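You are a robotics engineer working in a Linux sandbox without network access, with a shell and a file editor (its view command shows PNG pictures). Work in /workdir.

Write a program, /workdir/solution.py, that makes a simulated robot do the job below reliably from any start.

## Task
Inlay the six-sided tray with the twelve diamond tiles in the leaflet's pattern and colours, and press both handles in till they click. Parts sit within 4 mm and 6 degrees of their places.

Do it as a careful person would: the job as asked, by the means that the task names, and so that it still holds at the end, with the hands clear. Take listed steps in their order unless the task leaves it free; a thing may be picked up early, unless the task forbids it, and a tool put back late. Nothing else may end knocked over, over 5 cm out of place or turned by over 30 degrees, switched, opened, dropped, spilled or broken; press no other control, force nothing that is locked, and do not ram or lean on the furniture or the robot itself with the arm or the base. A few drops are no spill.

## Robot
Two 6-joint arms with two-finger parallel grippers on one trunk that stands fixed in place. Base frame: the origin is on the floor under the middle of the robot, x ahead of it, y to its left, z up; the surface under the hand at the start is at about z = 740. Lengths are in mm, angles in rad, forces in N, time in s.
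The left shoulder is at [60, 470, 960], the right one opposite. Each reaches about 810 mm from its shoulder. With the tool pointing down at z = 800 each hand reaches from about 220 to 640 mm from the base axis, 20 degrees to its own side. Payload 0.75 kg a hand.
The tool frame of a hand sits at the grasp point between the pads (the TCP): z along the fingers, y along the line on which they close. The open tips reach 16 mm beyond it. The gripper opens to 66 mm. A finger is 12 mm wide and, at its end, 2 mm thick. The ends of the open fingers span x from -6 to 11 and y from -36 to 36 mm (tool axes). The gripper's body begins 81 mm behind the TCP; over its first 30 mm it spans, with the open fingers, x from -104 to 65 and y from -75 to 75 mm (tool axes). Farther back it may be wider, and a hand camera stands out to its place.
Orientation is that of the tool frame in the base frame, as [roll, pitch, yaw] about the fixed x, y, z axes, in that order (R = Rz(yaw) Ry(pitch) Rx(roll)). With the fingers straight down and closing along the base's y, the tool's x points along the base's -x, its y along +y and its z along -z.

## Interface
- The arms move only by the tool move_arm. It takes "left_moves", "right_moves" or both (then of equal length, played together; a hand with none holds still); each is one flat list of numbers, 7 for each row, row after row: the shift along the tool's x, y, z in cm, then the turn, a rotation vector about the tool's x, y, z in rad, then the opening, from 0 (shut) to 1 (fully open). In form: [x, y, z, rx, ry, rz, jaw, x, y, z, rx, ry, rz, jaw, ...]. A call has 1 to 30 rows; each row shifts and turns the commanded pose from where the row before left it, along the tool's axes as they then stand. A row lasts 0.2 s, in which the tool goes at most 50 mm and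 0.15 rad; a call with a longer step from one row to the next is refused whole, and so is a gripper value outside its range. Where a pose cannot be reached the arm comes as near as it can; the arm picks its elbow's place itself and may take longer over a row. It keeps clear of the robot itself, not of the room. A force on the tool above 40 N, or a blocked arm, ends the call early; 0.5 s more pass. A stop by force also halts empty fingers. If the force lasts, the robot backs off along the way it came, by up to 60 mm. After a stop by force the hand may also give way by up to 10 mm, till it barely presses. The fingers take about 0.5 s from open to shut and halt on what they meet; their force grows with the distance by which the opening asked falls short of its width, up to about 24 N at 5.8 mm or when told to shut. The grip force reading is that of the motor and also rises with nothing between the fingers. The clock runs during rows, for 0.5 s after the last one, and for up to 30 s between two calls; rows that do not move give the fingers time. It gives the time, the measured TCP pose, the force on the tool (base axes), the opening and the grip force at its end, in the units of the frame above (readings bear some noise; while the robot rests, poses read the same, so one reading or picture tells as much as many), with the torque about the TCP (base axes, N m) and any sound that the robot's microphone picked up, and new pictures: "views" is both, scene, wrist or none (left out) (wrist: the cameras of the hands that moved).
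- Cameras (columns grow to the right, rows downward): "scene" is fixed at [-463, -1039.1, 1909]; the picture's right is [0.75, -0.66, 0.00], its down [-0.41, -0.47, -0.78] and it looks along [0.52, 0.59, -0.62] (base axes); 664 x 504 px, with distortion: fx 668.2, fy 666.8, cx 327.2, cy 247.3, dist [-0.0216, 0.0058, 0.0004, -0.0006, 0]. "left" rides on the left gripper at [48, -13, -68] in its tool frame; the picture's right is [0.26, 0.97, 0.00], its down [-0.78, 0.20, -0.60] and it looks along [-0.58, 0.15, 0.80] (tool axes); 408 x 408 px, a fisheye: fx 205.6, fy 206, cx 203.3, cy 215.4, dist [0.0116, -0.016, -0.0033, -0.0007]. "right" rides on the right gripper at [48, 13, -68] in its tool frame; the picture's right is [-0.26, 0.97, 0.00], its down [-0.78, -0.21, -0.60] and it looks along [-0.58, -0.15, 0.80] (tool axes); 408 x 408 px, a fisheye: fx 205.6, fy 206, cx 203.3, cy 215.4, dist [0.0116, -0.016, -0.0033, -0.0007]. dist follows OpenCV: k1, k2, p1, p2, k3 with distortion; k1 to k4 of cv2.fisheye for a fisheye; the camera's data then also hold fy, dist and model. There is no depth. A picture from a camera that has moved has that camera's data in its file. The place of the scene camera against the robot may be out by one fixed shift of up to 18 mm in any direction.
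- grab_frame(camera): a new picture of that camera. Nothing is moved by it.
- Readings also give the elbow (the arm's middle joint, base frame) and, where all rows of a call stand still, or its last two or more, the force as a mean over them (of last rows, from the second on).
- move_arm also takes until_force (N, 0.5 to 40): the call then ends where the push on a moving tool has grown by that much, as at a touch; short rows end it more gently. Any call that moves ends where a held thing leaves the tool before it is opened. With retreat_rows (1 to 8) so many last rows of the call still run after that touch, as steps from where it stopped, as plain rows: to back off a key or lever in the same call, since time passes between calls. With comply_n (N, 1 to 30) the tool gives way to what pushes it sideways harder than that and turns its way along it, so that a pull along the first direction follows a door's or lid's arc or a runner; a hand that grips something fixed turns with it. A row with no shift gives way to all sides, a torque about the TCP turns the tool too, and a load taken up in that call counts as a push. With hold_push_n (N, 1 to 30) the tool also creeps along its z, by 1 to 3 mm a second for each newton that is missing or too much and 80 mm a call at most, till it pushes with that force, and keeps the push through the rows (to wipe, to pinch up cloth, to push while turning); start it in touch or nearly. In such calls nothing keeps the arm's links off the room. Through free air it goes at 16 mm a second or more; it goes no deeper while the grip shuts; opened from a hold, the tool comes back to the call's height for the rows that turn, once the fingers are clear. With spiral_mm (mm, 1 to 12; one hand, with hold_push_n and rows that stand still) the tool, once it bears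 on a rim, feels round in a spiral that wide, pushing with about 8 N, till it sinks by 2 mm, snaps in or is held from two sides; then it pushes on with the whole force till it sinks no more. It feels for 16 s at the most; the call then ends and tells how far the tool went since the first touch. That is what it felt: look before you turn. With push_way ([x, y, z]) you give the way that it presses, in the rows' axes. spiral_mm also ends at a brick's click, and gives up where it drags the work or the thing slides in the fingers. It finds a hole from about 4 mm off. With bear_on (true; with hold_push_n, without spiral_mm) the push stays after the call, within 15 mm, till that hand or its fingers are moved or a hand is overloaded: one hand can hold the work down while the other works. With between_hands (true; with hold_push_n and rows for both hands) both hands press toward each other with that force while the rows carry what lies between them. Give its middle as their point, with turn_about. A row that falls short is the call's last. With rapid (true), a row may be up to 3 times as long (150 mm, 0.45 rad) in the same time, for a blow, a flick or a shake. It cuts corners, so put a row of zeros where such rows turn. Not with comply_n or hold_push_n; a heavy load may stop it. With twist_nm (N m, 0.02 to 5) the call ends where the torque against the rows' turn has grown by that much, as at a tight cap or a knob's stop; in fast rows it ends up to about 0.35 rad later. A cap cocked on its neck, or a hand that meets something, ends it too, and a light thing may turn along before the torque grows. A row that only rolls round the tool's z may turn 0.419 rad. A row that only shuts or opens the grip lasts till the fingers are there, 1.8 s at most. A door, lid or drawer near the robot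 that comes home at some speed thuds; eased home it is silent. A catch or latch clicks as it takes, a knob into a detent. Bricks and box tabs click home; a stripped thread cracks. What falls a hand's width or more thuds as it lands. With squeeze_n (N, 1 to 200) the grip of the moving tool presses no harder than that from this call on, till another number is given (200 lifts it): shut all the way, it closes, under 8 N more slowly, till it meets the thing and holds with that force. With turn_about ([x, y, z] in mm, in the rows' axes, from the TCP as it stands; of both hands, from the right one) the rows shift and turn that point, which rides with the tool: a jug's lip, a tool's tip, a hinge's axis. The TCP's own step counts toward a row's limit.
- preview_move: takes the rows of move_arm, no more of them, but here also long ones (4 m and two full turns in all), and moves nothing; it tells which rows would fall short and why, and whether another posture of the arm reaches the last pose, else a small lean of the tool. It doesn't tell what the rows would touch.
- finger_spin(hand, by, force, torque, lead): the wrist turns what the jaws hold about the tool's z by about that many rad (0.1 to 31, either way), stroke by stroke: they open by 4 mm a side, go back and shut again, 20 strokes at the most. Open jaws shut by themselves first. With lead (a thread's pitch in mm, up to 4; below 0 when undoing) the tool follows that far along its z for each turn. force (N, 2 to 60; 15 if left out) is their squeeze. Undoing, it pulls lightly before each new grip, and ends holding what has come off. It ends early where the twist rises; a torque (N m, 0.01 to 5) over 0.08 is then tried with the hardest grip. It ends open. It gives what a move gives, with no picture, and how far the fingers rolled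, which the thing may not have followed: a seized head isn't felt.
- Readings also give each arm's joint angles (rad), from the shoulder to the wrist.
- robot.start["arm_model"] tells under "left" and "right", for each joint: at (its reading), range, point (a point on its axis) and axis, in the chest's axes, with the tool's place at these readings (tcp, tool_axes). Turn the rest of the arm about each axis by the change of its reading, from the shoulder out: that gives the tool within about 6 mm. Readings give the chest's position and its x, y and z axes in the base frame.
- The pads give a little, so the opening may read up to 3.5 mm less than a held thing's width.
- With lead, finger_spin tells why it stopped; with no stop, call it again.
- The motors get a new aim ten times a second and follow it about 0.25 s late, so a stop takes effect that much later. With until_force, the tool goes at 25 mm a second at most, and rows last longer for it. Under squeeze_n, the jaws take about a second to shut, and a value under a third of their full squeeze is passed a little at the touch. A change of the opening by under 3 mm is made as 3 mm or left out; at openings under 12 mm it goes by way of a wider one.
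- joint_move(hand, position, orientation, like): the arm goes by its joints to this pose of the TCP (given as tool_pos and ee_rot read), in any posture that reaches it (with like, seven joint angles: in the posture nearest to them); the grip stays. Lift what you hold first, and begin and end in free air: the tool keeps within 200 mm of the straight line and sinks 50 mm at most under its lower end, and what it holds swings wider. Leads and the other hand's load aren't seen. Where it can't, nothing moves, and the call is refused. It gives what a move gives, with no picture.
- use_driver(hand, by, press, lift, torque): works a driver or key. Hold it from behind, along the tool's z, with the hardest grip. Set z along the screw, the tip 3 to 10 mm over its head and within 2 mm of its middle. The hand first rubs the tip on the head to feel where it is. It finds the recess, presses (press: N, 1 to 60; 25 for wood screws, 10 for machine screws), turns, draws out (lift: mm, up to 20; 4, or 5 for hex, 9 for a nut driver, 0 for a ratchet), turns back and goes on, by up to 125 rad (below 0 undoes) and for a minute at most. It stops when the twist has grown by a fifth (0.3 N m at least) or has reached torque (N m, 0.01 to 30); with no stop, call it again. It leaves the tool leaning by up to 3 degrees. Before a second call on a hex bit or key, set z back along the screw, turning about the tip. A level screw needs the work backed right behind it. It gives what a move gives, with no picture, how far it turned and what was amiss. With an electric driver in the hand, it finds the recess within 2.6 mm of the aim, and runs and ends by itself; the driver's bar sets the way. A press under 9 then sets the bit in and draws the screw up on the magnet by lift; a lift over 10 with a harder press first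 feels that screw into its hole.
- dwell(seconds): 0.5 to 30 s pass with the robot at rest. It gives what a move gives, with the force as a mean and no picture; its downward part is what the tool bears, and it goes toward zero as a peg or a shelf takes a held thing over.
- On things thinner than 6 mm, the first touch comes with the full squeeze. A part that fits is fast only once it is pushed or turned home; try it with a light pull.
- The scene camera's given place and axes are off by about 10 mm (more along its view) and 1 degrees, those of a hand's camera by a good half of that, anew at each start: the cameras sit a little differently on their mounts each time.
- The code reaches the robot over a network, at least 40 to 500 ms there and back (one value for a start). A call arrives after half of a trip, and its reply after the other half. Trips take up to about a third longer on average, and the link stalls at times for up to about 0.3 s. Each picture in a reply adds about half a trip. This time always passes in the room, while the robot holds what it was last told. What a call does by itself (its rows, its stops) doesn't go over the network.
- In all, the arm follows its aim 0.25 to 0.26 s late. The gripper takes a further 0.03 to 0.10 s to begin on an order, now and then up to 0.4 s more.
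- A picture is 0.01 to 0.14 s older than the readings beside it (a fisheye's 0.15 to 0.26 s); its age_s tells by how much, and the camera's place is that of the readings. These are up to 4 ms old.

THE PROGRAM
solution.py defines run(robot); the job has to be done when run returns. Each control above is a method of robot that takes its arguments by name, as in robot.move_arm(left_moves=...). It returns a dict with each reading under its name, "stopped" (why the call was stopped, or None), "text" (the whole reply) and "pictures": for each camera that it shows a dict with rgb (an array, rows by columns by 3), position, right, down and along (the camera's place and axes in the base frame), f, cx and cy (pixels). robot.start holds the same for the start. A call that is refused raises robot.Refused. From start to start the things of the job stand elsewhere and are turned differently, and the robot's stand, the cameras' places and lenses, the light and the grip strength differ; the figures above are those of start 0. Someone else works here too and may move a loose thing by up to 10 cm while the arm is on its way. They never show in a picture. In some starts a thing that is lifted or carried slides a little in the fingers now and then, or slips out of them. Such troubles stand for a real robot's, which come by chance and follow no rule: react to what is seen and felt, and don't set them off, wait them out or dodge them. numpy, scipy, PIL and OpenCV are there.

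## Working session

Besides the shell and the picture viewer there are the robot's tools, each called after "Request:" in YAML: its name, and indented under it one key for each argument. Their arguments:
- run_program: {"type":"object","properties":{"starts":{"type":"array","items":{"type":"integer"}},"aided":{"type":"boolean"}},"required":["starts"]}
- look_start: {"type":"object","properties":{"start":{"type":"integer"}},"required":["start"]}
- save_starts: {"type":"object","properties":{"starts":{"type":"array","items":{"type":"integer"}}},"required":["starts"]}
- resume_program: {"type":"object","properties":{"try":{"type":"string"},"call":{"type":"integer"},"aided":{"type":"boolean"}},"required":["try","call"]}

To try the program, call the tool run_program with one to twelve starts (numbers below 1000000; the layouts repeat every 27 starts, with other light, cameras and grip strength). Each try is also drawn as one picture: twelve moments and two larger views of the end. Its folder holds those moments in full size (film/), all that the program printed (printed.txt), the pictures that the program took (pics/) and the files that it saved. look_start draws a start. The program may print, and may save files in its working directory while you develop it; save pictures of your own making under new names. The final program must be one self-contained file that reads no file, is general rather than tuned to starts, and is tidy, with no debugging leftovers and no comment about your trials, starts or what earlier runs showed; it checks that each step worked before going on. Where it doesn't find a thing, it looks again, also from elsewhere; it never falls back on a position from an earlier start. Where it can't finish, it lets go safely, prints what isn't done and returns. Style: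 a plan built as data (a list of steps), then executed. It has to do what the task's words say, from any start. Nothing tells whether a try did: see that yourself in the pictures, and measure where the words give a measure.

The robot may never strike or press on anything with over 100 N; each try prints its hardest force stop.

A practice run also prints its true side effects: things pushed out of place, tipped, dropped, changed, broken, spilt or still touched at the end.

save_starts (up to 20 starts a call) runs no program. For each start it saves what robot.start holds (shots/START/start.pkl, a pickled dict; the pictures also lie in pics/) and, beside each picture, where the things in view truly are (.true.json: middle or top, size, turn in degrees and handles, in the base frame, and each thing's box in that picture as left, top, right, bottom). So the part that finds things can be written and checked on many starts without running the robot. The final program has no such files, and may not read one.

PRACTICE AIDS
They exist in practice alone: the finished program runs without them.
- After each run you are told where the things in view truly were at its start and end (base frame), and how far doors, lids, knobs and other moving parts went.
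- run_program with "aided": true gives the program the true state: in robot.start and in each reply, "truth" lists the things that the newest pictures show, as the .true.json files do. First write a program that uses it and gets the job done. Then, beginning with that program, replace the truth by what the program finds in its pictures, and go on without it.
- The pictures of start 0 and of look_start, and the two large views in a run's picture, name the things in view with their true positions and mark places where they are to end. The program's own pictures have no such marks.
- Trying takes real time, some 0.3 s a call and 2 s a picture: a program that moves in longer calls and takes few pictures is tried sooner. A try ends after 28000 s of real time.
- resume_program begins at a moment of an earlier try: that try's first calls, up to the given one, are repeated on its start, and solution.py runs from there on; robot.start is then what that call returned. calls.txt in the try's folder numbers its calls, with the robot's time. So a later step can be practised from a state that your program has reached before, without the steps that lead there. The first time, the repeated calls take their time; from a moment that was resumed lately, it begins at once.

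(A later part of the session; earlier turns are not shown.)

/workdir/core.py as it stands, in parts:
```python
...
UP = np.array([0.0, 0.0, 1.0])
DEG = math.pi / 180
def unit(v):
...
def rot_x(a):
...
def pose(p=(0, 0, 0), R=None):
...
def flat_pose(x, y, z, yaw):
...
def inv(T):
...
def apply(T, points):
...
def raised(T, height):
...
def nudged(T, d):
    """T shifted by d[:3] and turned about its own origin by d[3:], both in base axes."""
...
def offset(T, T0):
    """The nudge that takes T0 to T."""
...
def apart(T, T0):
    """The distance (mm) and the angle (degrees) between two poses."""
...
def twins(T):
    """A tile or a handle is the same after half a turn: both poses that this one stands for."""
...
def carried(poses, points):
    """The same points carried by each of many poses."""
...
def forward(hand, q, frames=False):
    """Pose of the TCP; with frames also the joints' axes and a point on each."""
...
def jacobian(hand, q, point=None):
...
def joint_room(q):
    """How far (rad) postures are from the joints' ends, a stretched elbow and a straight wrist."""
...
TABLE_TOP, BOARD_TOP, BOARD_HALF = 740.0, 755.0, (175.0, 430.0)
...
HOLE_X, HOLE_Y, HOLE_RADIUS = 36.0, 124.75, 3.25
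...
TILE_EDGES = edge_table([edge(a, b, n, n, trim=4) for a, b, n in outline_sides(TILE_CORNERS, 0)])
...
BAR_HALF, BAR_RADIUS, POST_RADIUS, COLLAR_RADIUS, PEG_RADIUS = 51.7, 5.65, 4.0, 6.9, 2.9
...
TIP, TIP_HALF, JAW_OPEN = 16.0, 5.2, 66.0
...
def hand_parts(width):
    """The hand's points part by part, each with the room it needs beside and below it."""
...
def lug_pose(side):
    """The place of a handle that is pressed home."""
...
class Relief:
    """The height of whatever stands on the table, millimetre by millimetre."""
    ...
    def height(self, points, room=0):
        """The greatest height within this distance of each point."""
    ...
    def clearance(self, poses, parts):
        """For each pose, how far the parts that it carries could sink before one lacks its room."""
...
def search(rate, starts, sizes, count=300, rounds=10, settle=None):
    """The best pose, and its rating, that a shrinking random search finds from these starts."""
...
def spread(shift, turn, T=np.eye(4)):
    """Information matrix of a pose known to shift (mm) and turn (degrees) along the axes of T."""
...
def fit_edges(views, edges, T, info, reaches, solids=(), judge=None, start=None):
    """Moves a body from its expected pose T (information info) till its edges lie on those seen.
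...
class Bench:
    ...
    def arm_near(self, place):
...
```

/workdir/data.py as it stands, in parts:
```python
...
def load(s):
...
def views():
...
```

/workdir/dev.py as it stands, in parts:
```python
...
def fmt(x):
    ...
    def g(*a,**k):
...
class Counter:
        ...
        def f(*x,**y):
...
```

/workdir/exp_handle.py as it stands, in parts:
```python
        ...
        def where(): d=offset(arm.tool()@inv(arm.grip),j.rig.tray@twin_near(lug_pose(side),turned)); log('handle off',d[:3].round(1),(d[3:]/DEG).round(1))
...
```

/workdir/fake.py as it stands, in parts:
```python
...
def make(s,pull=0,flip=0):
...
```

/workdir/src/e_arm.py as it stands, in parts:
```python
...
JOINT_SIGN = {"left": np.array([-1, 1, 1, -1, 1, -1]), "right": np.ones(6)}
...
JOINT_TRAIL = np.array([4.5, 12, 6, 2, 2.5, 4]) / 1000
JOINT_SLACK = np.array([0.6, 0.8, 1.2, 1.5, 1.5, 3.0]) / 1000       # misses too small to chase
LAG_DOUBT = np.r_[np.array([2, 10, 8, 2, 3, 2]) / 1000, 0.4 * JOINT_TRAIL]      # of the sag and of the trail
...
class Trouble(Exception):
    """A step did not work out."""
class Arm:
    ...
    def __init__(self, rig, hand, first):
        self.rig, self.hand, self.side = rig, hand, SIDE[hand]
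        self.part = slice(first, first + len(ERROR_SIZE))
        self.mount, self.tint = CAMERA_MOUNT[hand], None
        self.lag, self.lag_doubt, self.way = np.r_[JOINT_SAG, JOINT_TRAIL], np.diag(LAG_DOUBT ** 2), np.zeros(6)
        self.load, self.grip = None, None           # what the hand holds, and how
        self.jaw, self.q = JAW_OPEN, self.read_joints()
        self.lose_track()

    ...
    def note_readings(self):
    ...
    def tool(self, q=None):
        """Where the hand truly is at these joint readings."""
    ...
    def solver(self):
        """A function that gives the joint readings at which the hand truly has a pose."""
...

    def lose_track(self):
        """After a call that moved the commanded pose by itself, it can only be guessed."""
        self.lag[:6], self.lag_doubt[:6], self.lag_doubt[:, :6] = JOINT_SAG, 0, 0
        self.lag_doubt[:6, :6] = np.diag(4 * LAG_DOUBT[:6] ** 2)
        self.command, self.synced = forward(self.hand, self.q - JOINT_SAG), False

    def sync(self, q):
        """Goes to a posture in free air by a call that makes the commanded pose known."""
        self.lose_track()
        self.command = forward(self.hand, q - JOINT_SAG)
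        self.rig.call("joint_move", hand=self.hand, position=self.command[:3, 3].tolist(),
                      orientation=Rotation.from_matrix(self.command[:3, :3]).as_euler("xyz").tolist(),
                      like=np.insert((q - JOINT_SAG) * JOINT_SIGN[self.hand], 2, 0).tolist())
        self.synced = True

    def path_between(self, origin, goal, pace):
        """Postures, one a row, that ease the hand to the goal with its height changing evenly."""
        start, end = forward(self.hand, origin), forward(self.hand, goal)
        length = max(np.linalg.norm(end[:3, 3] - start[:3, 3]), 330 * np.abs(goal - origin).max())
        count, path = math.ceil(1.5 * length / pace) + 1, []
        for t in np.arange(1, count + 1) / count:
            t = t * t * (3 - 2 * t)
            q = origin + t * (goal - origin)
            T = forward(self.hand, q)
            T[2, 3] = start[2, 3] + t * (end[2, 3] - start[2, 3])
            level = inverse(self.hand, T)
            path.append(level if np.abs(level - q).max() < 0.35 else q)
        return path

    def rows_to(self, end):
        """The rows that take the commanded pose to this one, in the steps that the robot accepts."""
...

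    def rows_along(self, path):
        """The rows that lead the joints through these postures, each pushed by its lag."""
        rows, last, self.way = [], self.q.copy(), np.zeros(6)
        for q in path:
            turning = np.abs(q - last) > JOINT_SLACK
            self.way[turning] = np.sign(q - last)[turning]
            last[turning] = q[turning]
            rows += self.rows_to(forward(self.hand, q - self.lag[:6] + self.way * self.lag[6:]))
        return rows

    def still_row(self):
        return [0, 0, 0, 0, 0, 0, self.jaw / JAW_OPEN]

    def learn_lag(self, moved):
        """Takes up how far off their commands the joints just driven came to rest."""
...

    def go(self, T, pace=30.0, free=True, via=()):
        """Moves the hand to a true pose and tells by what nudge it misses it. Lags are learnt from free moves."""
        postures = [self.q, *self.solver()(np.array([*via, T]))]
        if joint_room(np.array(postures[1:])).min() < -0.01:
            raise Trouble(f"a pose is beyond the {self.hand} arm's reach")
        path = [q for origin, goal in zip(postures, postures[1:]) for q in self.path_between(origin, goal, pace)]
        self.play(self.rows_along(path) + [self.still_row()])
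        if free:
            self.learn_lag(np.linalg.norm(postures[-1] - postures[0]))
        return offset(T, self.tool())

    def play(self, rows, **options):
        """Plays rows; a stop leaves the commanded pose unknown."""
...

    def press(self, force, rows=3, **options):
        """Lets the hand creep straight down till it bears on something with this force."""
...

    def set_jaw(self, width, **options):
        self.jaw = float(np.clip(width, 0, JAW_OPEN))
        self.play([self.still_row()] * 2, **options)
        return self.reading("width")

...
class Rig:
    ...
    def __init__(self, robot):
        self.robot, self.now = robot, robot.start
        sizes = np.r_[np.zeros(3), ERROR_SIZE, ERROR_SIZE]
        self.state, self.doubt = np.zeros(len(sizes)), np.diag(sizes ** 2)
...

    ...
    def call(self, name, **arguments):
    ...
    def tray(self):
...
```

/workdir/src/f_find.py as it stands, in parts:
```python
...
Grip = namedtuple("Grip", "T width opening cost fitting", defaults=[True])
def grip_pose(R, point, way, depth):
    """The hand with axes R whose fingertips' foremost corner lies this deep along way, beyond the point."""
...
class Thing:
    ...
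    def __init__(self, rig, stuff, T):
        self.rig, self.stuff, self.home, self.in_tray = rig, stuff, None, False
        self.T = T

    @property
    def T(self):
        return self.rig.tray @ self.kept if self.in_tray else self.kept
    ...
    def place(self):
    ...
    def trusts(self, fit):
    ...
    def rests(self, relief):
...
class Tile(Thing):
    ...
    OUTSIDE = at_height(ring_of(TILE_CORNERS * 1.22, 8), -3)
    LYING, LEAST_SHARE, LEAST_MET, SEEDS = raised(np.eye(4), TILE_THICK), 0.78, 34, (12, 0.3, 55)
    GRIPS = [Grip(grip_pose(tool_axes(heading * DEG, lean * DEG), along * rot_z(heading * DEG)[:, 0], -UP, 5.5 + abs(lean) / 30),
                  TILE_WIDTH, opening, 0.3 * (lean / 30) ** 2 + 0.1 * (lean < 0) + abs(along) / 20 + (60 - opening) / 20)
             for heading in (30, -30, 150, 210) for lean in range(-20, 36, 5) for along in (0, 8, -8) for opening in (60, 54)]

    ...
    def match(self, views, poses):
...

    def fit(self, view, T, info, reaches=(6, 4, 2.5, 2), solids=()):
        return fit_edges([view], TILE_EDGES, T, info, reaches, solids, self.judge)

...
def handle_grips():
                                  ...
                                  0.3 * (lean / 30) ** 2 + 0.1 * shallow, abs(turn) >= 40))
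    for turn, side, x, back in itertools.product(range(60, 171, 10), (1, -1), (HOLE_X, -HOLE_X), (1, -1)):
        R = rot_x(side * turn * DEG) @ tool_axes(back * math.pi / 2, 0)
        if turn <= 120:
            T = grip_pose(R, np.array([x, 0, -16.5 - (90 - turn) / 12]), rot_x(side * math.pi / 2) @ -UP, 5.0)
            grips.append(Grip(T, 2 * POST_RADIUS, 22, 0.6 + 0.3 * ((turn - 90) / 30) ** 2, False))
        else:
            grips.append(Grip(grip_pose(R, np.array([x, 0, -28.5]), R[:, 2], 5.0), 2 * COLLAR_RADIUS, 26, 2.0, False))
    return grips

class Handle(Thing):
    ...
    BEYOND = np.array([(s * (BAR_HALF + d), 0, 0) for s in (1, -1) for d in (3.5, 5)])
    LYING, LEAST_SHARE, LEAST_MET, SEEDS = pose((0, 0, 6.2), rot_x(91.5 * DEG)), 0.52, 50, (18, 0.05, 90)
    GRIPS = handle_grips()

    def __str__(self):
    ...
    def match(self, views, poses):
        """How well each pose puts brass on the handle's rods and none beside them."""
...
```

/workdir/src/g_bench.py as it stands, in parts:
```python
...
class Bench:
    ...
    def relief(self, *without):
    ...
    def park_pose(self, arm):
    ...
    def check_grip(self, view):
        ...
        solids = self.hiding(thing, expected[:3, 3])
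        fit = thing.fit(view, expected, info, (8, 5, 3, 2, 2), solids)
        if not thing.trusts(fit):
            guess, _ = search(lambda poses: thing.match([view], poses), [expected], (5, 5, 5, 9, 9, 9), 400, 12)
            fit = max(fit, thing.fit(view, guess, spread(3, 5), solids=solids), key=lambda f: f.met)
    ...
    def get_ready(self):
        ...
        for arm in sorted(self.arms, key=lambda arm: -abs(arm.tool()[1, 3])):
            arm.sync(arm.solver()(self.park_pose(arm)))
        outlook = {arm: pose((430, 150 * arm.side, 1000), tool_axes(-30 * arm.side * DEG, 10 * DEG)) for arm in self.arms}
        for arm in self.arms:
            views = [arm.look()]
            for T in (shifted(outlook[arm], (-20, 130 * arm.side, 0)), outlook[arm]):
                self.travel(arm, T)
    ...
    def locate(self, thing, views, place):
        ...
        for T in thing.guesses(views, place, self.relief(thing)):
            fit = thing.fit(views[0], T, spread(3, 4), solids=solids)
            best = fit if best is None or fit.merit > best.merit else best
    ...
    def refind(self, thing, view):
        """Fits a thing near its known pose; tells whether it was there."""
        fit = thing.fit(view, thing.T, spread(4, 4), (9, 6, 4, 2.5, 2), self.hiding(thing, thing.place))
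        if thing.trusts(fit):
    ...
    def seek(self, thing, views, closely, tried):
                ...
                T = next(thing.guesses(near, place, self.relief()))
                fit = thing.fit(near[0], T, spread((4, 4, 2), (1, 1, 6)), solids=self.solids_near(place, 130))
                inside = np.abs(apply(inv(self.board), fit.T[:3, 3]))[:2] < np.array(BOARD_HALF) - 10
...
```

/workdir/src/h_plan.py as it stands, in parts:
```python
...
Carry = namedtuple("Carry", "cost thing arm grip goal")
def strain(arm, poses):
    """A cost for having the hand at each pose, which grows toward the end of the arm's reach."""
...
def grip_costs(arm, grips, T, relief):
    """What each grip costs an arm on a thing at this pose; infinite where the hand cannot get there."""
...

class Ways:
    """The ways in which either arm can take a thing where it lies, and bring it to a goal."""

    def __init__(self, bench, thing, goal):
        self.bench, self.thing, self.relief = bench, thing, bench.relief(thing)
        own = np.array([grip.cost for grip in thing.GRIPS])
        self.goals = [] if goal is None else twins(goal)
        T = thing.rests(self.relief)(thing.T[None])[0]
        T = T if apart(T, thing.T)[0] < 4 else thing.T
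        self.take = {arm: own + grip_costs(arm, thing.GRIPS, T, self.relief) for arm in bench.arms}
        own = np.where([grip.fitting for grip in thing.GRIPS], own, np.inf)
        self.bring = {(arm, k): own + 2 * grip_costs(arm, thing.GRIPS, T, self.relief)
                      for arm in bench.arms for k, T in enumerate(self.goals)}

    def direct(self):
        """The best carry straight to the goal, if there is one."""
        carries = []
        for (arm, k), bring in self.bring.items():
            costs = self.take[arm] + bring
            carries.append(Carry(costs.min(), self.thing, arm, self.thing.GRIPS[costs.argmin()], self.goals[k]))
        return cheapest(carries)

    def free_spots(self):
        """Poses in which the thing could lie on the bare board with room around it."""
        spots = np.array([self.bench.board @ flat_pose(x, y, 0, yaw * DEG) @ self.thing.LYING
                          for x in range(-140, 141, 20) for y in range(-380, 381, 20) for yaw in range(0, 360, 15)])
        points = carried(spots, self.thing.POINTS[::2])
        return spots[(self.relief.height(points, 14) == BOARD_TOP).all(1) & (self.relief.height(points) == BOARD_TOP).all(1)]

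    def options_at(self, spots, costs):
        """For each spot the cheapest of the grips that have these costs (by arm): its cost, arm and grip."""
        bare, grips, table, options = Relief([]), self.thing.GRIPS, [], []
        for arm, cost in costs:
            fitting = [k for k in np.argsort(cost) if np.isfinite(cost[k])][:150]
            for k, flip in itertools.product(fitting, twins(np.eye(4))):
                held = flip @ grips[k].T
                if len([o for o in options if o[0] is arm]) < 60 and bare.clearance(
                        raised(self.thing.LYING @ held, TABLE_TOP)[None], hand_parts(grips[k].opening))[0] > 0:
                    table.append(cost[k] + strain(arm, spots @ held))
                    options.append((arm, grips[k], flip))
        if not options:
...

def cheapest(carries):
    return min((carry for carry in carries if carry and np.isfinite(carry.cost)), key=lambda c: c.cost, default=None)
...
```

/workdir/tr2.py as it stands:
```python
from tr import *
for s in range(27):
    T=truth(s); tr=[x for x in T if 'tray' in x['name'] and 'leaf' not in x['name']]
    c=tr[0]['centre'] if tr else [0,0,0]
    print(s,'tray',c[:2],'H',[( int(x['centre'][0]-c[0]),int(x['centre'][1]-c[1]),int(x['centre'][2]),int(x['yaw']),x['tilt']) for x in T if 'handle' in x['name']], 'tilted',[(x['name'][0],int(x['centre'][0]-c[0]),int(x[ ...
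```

```bash
cd /workdir && python - <<'EOF'
p='src/e_arm.py'; s=open(p).read()
s=s.replace('''JOINT_SLACK = np''','''JOINT_GIVE = np.array([3, 2.8, 5.5, 14, 14, 14]) / 1e6              # rad for each N mm
JOINT_SLACK = np''')
old=s[s.index('    def lose_track(self):'):s.index('    def path_between')]
new='''    def lose_track(self):
        """After a stop the commanded pose can only be guessed."""
        self.command, self.effort, self.synced = forward(self.hand, self.q), np.zeros(6), False

    def sync(self, T):
        """Goes to a pose in free air by a call that makes the commanded pose known."""
        q = self.solver()(T) - self.lag[:6]
        if joint_room(q) < -0.01:
            raise Trouble(f"a pose is beyond the {self.hand} arm's reach")
        self.command = forward(self.hand, q)
        self.rig.call("joint_move", hand=self.hand, position=self.command[:3, 3].tolist(),
                      orientation=Rotation.from_matrix(self.command[:3, :3]).as_euler("xyz").tolist(),
                      like=np.insert(q * JOINT_SIGN[self.hand], 2, 0).tolist())
        self.synced = not self.rig.now["stopped"]

'''
s=s.replace(old,new)
old=s[s.index('    def rows_along(self, path):'):s.index('    def still_row')]
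new='''    def rows_along(self, path, effort):
        """The rows that lead the joints through these postures, each pushed by its lag and a growing effort."""
        rows, last, self.way = [], self.q.copy(), np.zeros(6)
        for q, self.effort in zip(path, np.linspace(self.effort, effort, len(path) + 1)[1:]):
            turning = np.abs(q - last) > JOINT_SLACK
            self.way[turning] = np.sign(q - last)[turning]
            last[turning] = q[turning]
            rows += self.rows_to(forward(self.hand, q - self.lag[:6] + self.way * self.lag[6:] + self.effort))
        return rows

'''
s=s.replace(old,new)
old=s[s.index('    def go(self, T'):s.index('    def play(self, rows')]
new='''    def go(self, T, pace=30.0, free=True, via=(), push=(0, 0, 0)):
        """Moves the hand to a true pose and tells by what nudge it misses it. Lags are learnt from free moves.

        push is a force that the fingertips are to bring to bear there.
        """
        postures = [self.q, *self.solver()(np.array([*via, T]))]
        if joint_room(np.array(postures[1:])).min() < -0.01:
            raise Trouble(f"a pose is beyond the {self.hand} arm's reach")
        path = [q for origin, goal in zip(postures, postures[1:]) for q in self.path_between(origin, goal, pace)]
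        tips = apply(forward(self.hand, path[-1]), TIP * UP)
        effort = JOINT_GIVE * (np.asarray(push) @ jacobian(self.hand, path[-1], tips)[:3])
        self.play(self.rows_along(path, effort) + [self.still_row()])
        if free:
            self.learn_lag(np.linalg.norm(postures[-1] - postures[0]))
        return offset(T, self.tool())

'''
s=s.replace(old,new)
old=s[s.index('    def press(self, force'):s.index('    def set_jaw')]
s=s.replace(old,'')
s=s.replace('''    def set_jaw(self, width, **options):''','''    def set_jaw(self, width):''').replace("self.play([self.still_row()] * 2, **options)","self.play([self.still_row()] * 2)")
s=s.replace('''        self.robot, self.now = robot, robot.start
''','''        self.robot, self.now, self.clicks = robot, robot.start, 0
''')
s=s.replace('''        for arm in self.arms:
            arm.note_readings()
''','''        self.clicks += any(line.startswith("heard") and ("snap" in line or "click" in line)
                           for line in self.now["text"].lower().splitlines())
        for arm in self.arms:
            arm.note_readings()
''')
s=s.replace("        self.load, self.grip = None, None           # what the hand holds, and how\n","        self.load, self.grip = None, None           # what the hand holds, and how\n")
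open(p,'w').write(s)

p='src/f_find.py'; s=open(p).read()
s=s.replace("    def fit(self, view, T, info, reaches=(6, 4, 2.5, 2), solids=()):\n        return fit_edges([view], TILE_EDGES","    def fit(self, views, T, info, reaches=(6, 4, 2.5, 2), solids=()):\n        return fit_edges(views, TILE_EDGES")
s=s.replace("    def fit(self, view, T, info, reaches=(6, 4, 2.5, 2), solids=()):\n        return fit_edges([view], handle_edges","    def fit(self, views, T, info, reaches=(6, 4, 2.5, 2), solids=()):\n        return fit_edges(views, handle_edges")
s=s.replace('''        if turn <= 120:
            T = grip_pose(R, np.array([x, 0, -16.5 - (90 - turn) / 12]), rot_x(side * math.pi / 2) @ -UP, 5.0)
            grips.append(Grip(T, 2 * POST_RADIUS, 22, 0.6 + 0.3 * ((turn - 90) / 30) ** 2, False))
        else:
            grips.append(Grip(grip_pose(R, np.array([x, 0, -28.5]), R[:, 2], 5.0), 2 * COLLAR_RADIUS, 26, 2.0, False))
''','''        across = rot_x(side * math.pi / 2) @ -UP
        if 60 <= turn <= 120:
            T = grip_pose(R, np.array([x, 0, -16.5 - (90 - turn) / 12]), across, 5.0)
            grips.append(Grip(T, 2 * POST_RADIUS, 22, 0.6 + 0.3 * ((turn - 90) / 30) ** 2, False))
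        for way, depth in ((R[:, 2], 5.0), (across, 6.2)):
            grips.append(Grip(grip_pose(R, np.array([x, 0, -28.5]), way, depth), 2 * COLLAR_RADIUS, 26, 2.0, False))
''').replace("itertools.product(range(60, 171, 10), (1, -1), (HOLE_X","itertools.product(range(30, 181, 10), (1, -1), (HOLE_X")
s=s.replace('''0.78, 34, (12, 0.3, 55)
''','''0.78, 34, (12, 0.3, 55)
    SLIP = (6, 1, 5, 3, 14, 3)              # how it may shift and turn in the fingers, in tool axes
''').replace('''0.52, 50, (18, 0.05, 90)
''','''0.52, 50, (18, 0.05, 90)
    SLIP = (6, 1, 5, 22, 12, 3)
''')
open(p,'w').write(s)

p='src/g_bench.py'; s=open(p).read()
s=s.replace("thing.fit(view, expected, info","thing.fit([view], expected, info").replace("thing.fit(views[0], T,","thing.fit(views[:1], T,").replace("thing.fit(view, thing.T,","thing.fit([view], thing.T,").replace("thing.fit(near[0], T,","thing.fit(near[:1], T,")
old=s[s.index("        if not thing.trusts(fit):\n            guess, _"):s.index("        if not thing.trusts(fit):\n            raise Trouble(f\"the {thing} cannot be made out in the fingers")]
new='''        for wide in (0.5, 1, 1.6):
            if thing.trusts(fit) and fit.share > 0.78:
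                break
            guess, _ = search(lambda poses: thing.match([view], tool @ poses), [inv(arm.grip)],
                              wide * np.array(thing.SLIP), 400, 12)
            fit = max(fit, thing.fit([view], tool @ guess, spread((3, 1.5, 3), 5, tool), solids=solids),
                      key=lambda f: f.merit + 100 * thing.match([view], f.T[None])[0])
'''
s=s.replace(old,new)
s=s.replace("arm.sync(arm.solver()(self.park_pose(arm)))","arm.sync(self.park_pose(arm))")
open(p,'w').write(s)

p='src/h_plan.py'; s=open(p).read()
old=s[s.index('class Ways:'):s.index('def cheapest')]
new='''class Ways:
    """The ways in which either arm can take a thing where it lies, and bring it to a goal."""

    def __init__(self, bench, thing, goal=None):
        self.bench, self.thing, self.relief = bench, thing, bench.relief(thing)
        own = np.array([grip.cost + thing.mishaps[k] for k, grip in enumerate(thing.GRIPS)])
        T = thing.rests(self.relief)(thing.T[None])[0]
        T = T if apart(T, thing.T)[0] < 4 else thing.T
        self.take = {arm: own + grip_costs(arm, thing.GRIPS, T, self.relief) for arm in bench.arms}
        own = np.where([grip.fitting for grip in thing.GRIPS], own, np.inf)
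        self.goals = [] if goal is None else twins(goal)
        self.bring = {(arm, k): own + 2 * grip_costs(arm, thing.GRIPS, T, self.relief)
                      for arm in bench.arms for k, T in enumerate(self.goals)}

    def direct(self):
        """The best carry straight to the goal, if there is one."""
        carries = []
        for (arm, k), bring in self.bring.items():
            costs = self.take[arm] + bring
            carries.append(Carry(costs.min(), self.thing, arm, self.thing.GRIPS[costs.argmin()], self.goals[k]))
        return cheapest(carries)

    def free_spots(self):
        """Frames on the bare board in which the thing could lie with room around it."""
        spots = np.array([self.bench.board @ flat_pose(x, y, 0, yaw * DEG)
                          for x in range(-140, 141, 20) for y in range(-380, 381, 20) for yaw in range(0, 360, 15)])
        points = carried(spots @ self.thing.LYING, self.thing.POINTS[::2])
        return spots[(self.relief.height(points, 14) == BOARD_TOP).all(1) & (self.relief.height(points) == BOARD_TOP).all(1)]

    def lowered(self, grip, shares):
        """The ways to have a held thing on a bare top, as costs and poses: flat, or tilted to spare the hand."""
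        bare = Relief([])
        for flip, share in itertools.product(twins(np.eye(4)), shares):
            T = self.thing.LYING @ flip
            fingers = (T @ grip.T)[:3, 2]
            tilt = share * math.acos(np.clip(-fingers[2], -1, 1))
            T = self.thing.rests(bare)(nudged(T, np.r_[0, 0, 0, tilt * unit(np.cross(UP, fingers))])[None])[0]
            lack = -bare.clearance((T @ grip.T)[None], hand_parts(grip.opening))[0]
            if lack < 9 * share:
                yield (tilt / (20 * DEG)) ** 2, raised(T, max(lack, 0) - TABLE_TOP)

    def options_at(self, spots, holds, shares=(0,)):
        """For each spot the best of these holds (cost, arm, grip): its cost, and its arm, grip and the thing's pose."""
        table, options = [], []
        for cost, arm, grip in holds:
            for extra, T in self.lowered(grip, shares) if len([o for o in options if o[0] is arm]) < 90 else ():
                table.append(cost + extra + strain(arm, spots @ (T @ grip.T)))
                options.append((arm, grip, T))
        if not options:
            return np.full(len(spots), np.inf), []
        return np.min(table, 0), [options[k] for k in np.argmin(table, 0)]

    def holds(self, tables):
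        """The usable grips of these tables of costs (by arm), the cheapest first."""
        holds = [(costs[k], arm, self.thing.GRIPS[k]) for arm, costs in tables for k in np.argsort(costs)[:150]]
        return sorted((hold for hold in holds if np.isfinite(hold[0])), key=lambda hold: hold[0])

    def relay(self, holds=None):
        """The best carry to a spot on the board from which the goal can be reached, if there is one."""
        spots = self.free_spots()
        if not len(spots):
            return None
        costs, first = self.options_at(spots, holds or self.holds(self.take.items()), (0, 0.35, 0.7))
        hops = [first]
        if len(self.goals):
            onward, second = self.options_at(spots, self.holds((arm, costs) for (arm, _), costs in self.bring.items()))
            costs, hops = costs + onward, [first, second]
        costs = costs + np.linalg.norm(spots[:, :2, 3] - self.thing.place[:2], axis=1) / 4000
        for k in np.argsort(costs)[:min(600, np.isfinite(costs).sum())]:
            if all(self.relief.clearance((spots[k] @ T @ grip.T)[None], hand_parts(grip.opening + 4))[0] > -0.7
                   for _, grip, T in (hop[k] for hop in hops)):
                arm, grip, T = first[k]
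                return Carry(costs[k], self.thing, arm, grip, spots[k] @ T)
        return None


'''
s=s.replace(old,new)
open(p,'w').write(s)
p='src/f_find.py'; s=open(p).read()
s=s.replace('''        self.T = T

    @property
    def T''','''        self.T, self.mishaps = T, np.zeros(len(self.GRIPS))

    @property
    def T''')
open(p,'w').write(s)
EOF
./build.sh; cat > t12.py <<'EOF'
from fake import *
from dev import fp,fmt
import sys
def d(c): 
    H=c.thing.T@c.grip.T; G=c.goal@c.grip.T; return f"{c.cost:.1f} w{c.grip.width:.0f} {math.acos(-H[2,2])/DEG:.0f}>{math.acos(-G[2,2])/DEG:.0f}"
for s in map(int,sys.argv[1:]) if len(sys.argv)>1 else range(27):
 o=[]
 for flip in (0,1):
  j=make(s,flip=flip); tx=j.rig.tray[0,3]
  if tx<505: j.things=[t for t in j.things if isinstance(t,Handle)]
  for h in [t for t in j.things if isinstance(t,Handle)]:
        side=np.sign(h.place[1]-j.rig.tray[1,3])
        if tx>505 and apply(h.T,h.POINTS)[:,2].min()>757: o.append('on'); continue
        w=Ways(j,h,raised(j.rig.tray@lug_pose(side),10) if tx<505 else None); c=w.direct(); r=None if c else w.relay()
        o.append('D '+d(c) if c else 'R '+d(r) if r else 'NONE')
 print(s,*[a if a==b else a+'/'+b for a,b in zip(o[:2],o[2:])],sep=' | ',flush=True)
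EOF
time (python t12.py 0 1 2 3 4 5 6 7 8 9 10 11 12 13 > v/a.txt & python t12.py 14 15 16 17 18 19 20 21 22 23 24 25 26 > v/b.txt; wait); cat v/a.txt v/b.txt
```

```text
0 | on | R 3.5 w14 30>40
1 | on | on
2 | R 1.9 w12 31>20/R 1.9 w8 21>22 | D 1.1 w12 21>70/R 1.3 w12 9>6
3 | on | NONE
4 | on | R 0.7 w12 20>20
5 | R 2.5 w14 29>29/R 1.4 w8 31>31 | on
6 | D 1.2 w12 21>70/R 2.0 w12 31>20 | D 1.1 w12 15>80/R 1.4 w12 13>9
7 | NONE | D 0.7 w12 3>60
8 | on | R 4.3 w14 42>51
9 | R 1.7 w8 1>1/D 1.1 w12 15>80 | R 1.4 w12 10>10
10 | R 2.0 w8 21>22 | D 0.6 w12 60>60
11 | R 1.6 w12 19>12/R 1.8 w8 21>22 | R 4.0 w14 20>33
12 | R 3.1 w14 14>49 | D 0.5 w12 40>40
13 | R 2.0 w8 12>32 | D 1.4 w12 32>61/R 2.2 w8 29>28
14 | R 1.6 w12 19>12/R 1.9 w8 21>22 | R 3.2 w14 7>49
15 | D 0.7 w12 4>60 | NONE
16 | R 1.6 w12 19>12/R 1.8 w8 21>22 | D 0.6 w12 0>60
17 | R 2.2 w8 29>28/R 2.2 w8 31>31 | R 3.1 w14 12>49
18 | R 3.1 w14 14>49 | D 1.1 w12 19>70
19 | R 1.9 w12 31>20/R 1.9 w8 21>22 | R 1.4 w12 16>12
20 | D 1.2 w12 21>70/R 2.1 w8 29>29 | D 0.6 w12 60>60
21 | on | on
22 | R 3.1 w14 17>49 | R 1.8 w12 21>14/D 1.1 w12 21>70
23 | D 1.2 w12 26>62 | D 1.2 w12 15>80
24 | on | on
25 | R 1.1 w12 20>24 | R 1.1 w12 14>28
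26 | D 1.0 w12 13>50 | D 1.2 w12 5>80/D 1.2 w12 11>80
real	1m27.221s
user	2m34.653s
sys	0m17.607s
```

```bash
cd /workdir && cat > t16.py <<'EOF'
from fake import *
from dev import fp,fmt
for s,i in ((7,0),(15,1),(3,1)):
  j=make(s); j.things=[t for t in j.things if isinstance(t,Handle)]; h=j.things[i]; side=np.sign(h.place[1]-j.rig.tray[1,3])
  w=Ways(j,h,raised(j.rig.tray@lug_pose(side),10)); print(s,fmt(h),[(a.hand,np.isfinite(c).sum()) for a,c in w.take.items()],[(a.hand,k,np.isfinite(c).sum()) for (a,k),c in w.bring.items()])
  for (a,k),c in w.bring.items():
    P=w.goals[k]@np.array([g.T for g in h.GRIPS]); ok=np.array([g.fitting for g in h.GRIPS])
    print('  ',a.hand,k,'feasible tilts',sorted(set(np.round(np.arccos(-P[np.isfinite(c),2,2])/DEG/10).astype(int)*10))[-3:])
  arm=j.arm_near(h.place); P=h.T@np.array([g.T for g in h.GRIPS]); r=joint_room(arm.solver()(P)); gap=np.array([w.relief.clearance(p[None],hand_parts(g.opening))[0] for p,g in zip(P,h.GRIPS)])
  print('  take: best room with gap>0',r[gap>0].max() if (gap>0).any() else None,'best gap with room',gap[r>.08].max() if (r>.08).any() else None, 'low',(apply(h.T,h.POINTS)[:,2]-h.RADII-w.relief.height(apply(h.T,h.POINTS))).min())
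EOF
python t16.py; python tr2.py 2>/dev/null | head -0; python -c "
import cv2,glob
ims=[]
for s,(x0,y0) in ((3,(0,0)),(15,(0,0)),(7,(0,0))):
    f=glob.glob(f'shots/{s}/pics/*scene.png')[0]; import json
    d=json.load(open(f.replace('.png','.true.json'))); d=d['things'] if isinstance(d,dict) else d
    t=sorted([t for t in d if 'handle' in t['name']],key=lambda t:t['centre'][1])[0 if s!=7 else 1]; b=t['box'] if 'box' in t else [v for k,v in t.items() if 'box' in k or 'pic' in k][0]
    cx,cy=int((b[0]+b[2])/2),int((b[1]+b[3])/2); ims.append(cv2.resize(cv2.imread(f)[cy-35:cy+35,cx-40:cx+40],None,fx=5,fy=5,interpolation=cv2.INTER_CUBIC))
cv2.imwrite('v/m.png',cv2.hconcat(ims))"
```

```text
7 brass(608.4,380.0,761.7 y61.0 t89.0) [('left', np.int64(101)), ('right', np.int64(0))] [('left', 0, np.int64(239)), ('left', 1, np.int64(239)), ('right', 0, np.int64(0)), ('right', 1, np.int64(0))]
   left 0 feasible tilts [np.int64(60), np.int64(70), np.int64(80)]
   left 1 feasible tilts [np.int64(60), np.int64(70), np.int64(80)]
   right 0 feasible tilts []
   right 1 feasible tilts []
  take: best room with gap>0 0.38908036985749783 best gap with room 5.614380869634237 low 0.30070267402879836
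15 brass(638.8,-196.8,759.4 y-158.0 t85.0) [('left', np.int64(0)), ('right', np.int64(0))] [('left', 0, np.int64(55)), ('left', 1, np.int64(55)), ('right', 0, np.int64(102)), ('right', 1, np.int64(102))]
   left 0 feasible tilts [np.int64(50), np.int64(60), np.int64(70)]
   left 1 feasible tilts [np.int64(50), np.int64(60), np.int64(70)]
   right 0 feasible tilts [np.int64(60), np.int64(70), np.int64(80)]
   right 1 feasible tilts [np.int64(60), np.int64(70), np.int64(80)]
  take: best room with gap>0 -0.006478356902543281 best gap with room -1.48686999714007 low -16.902291041598005
3 brass(739.8,-218.6,761.1 y-88.0 t79.0) [('left', np.int64(0)), ('right', np.int64(0))] [('left', 0, np.int64(5)), ('left', 1, np.int64(5)), ('right', 0, np.int64(46)), ('right', 1, np.int64(46))]
   left 0 feasible tilts [np.int64(50), np.int64(70)]
   left 1 feasible tilts [np.int64(50), np.int64(70)]
   right 0 feasible tilts [np.int64(60), np.int64(70), np.int64(80)]
   right 1 feasible tilts [np.int64(60), np.int64(70), np.int64(80)]
  take: best room with gap>0 -1.0 best gap with room None low 0.09834842371299146
```

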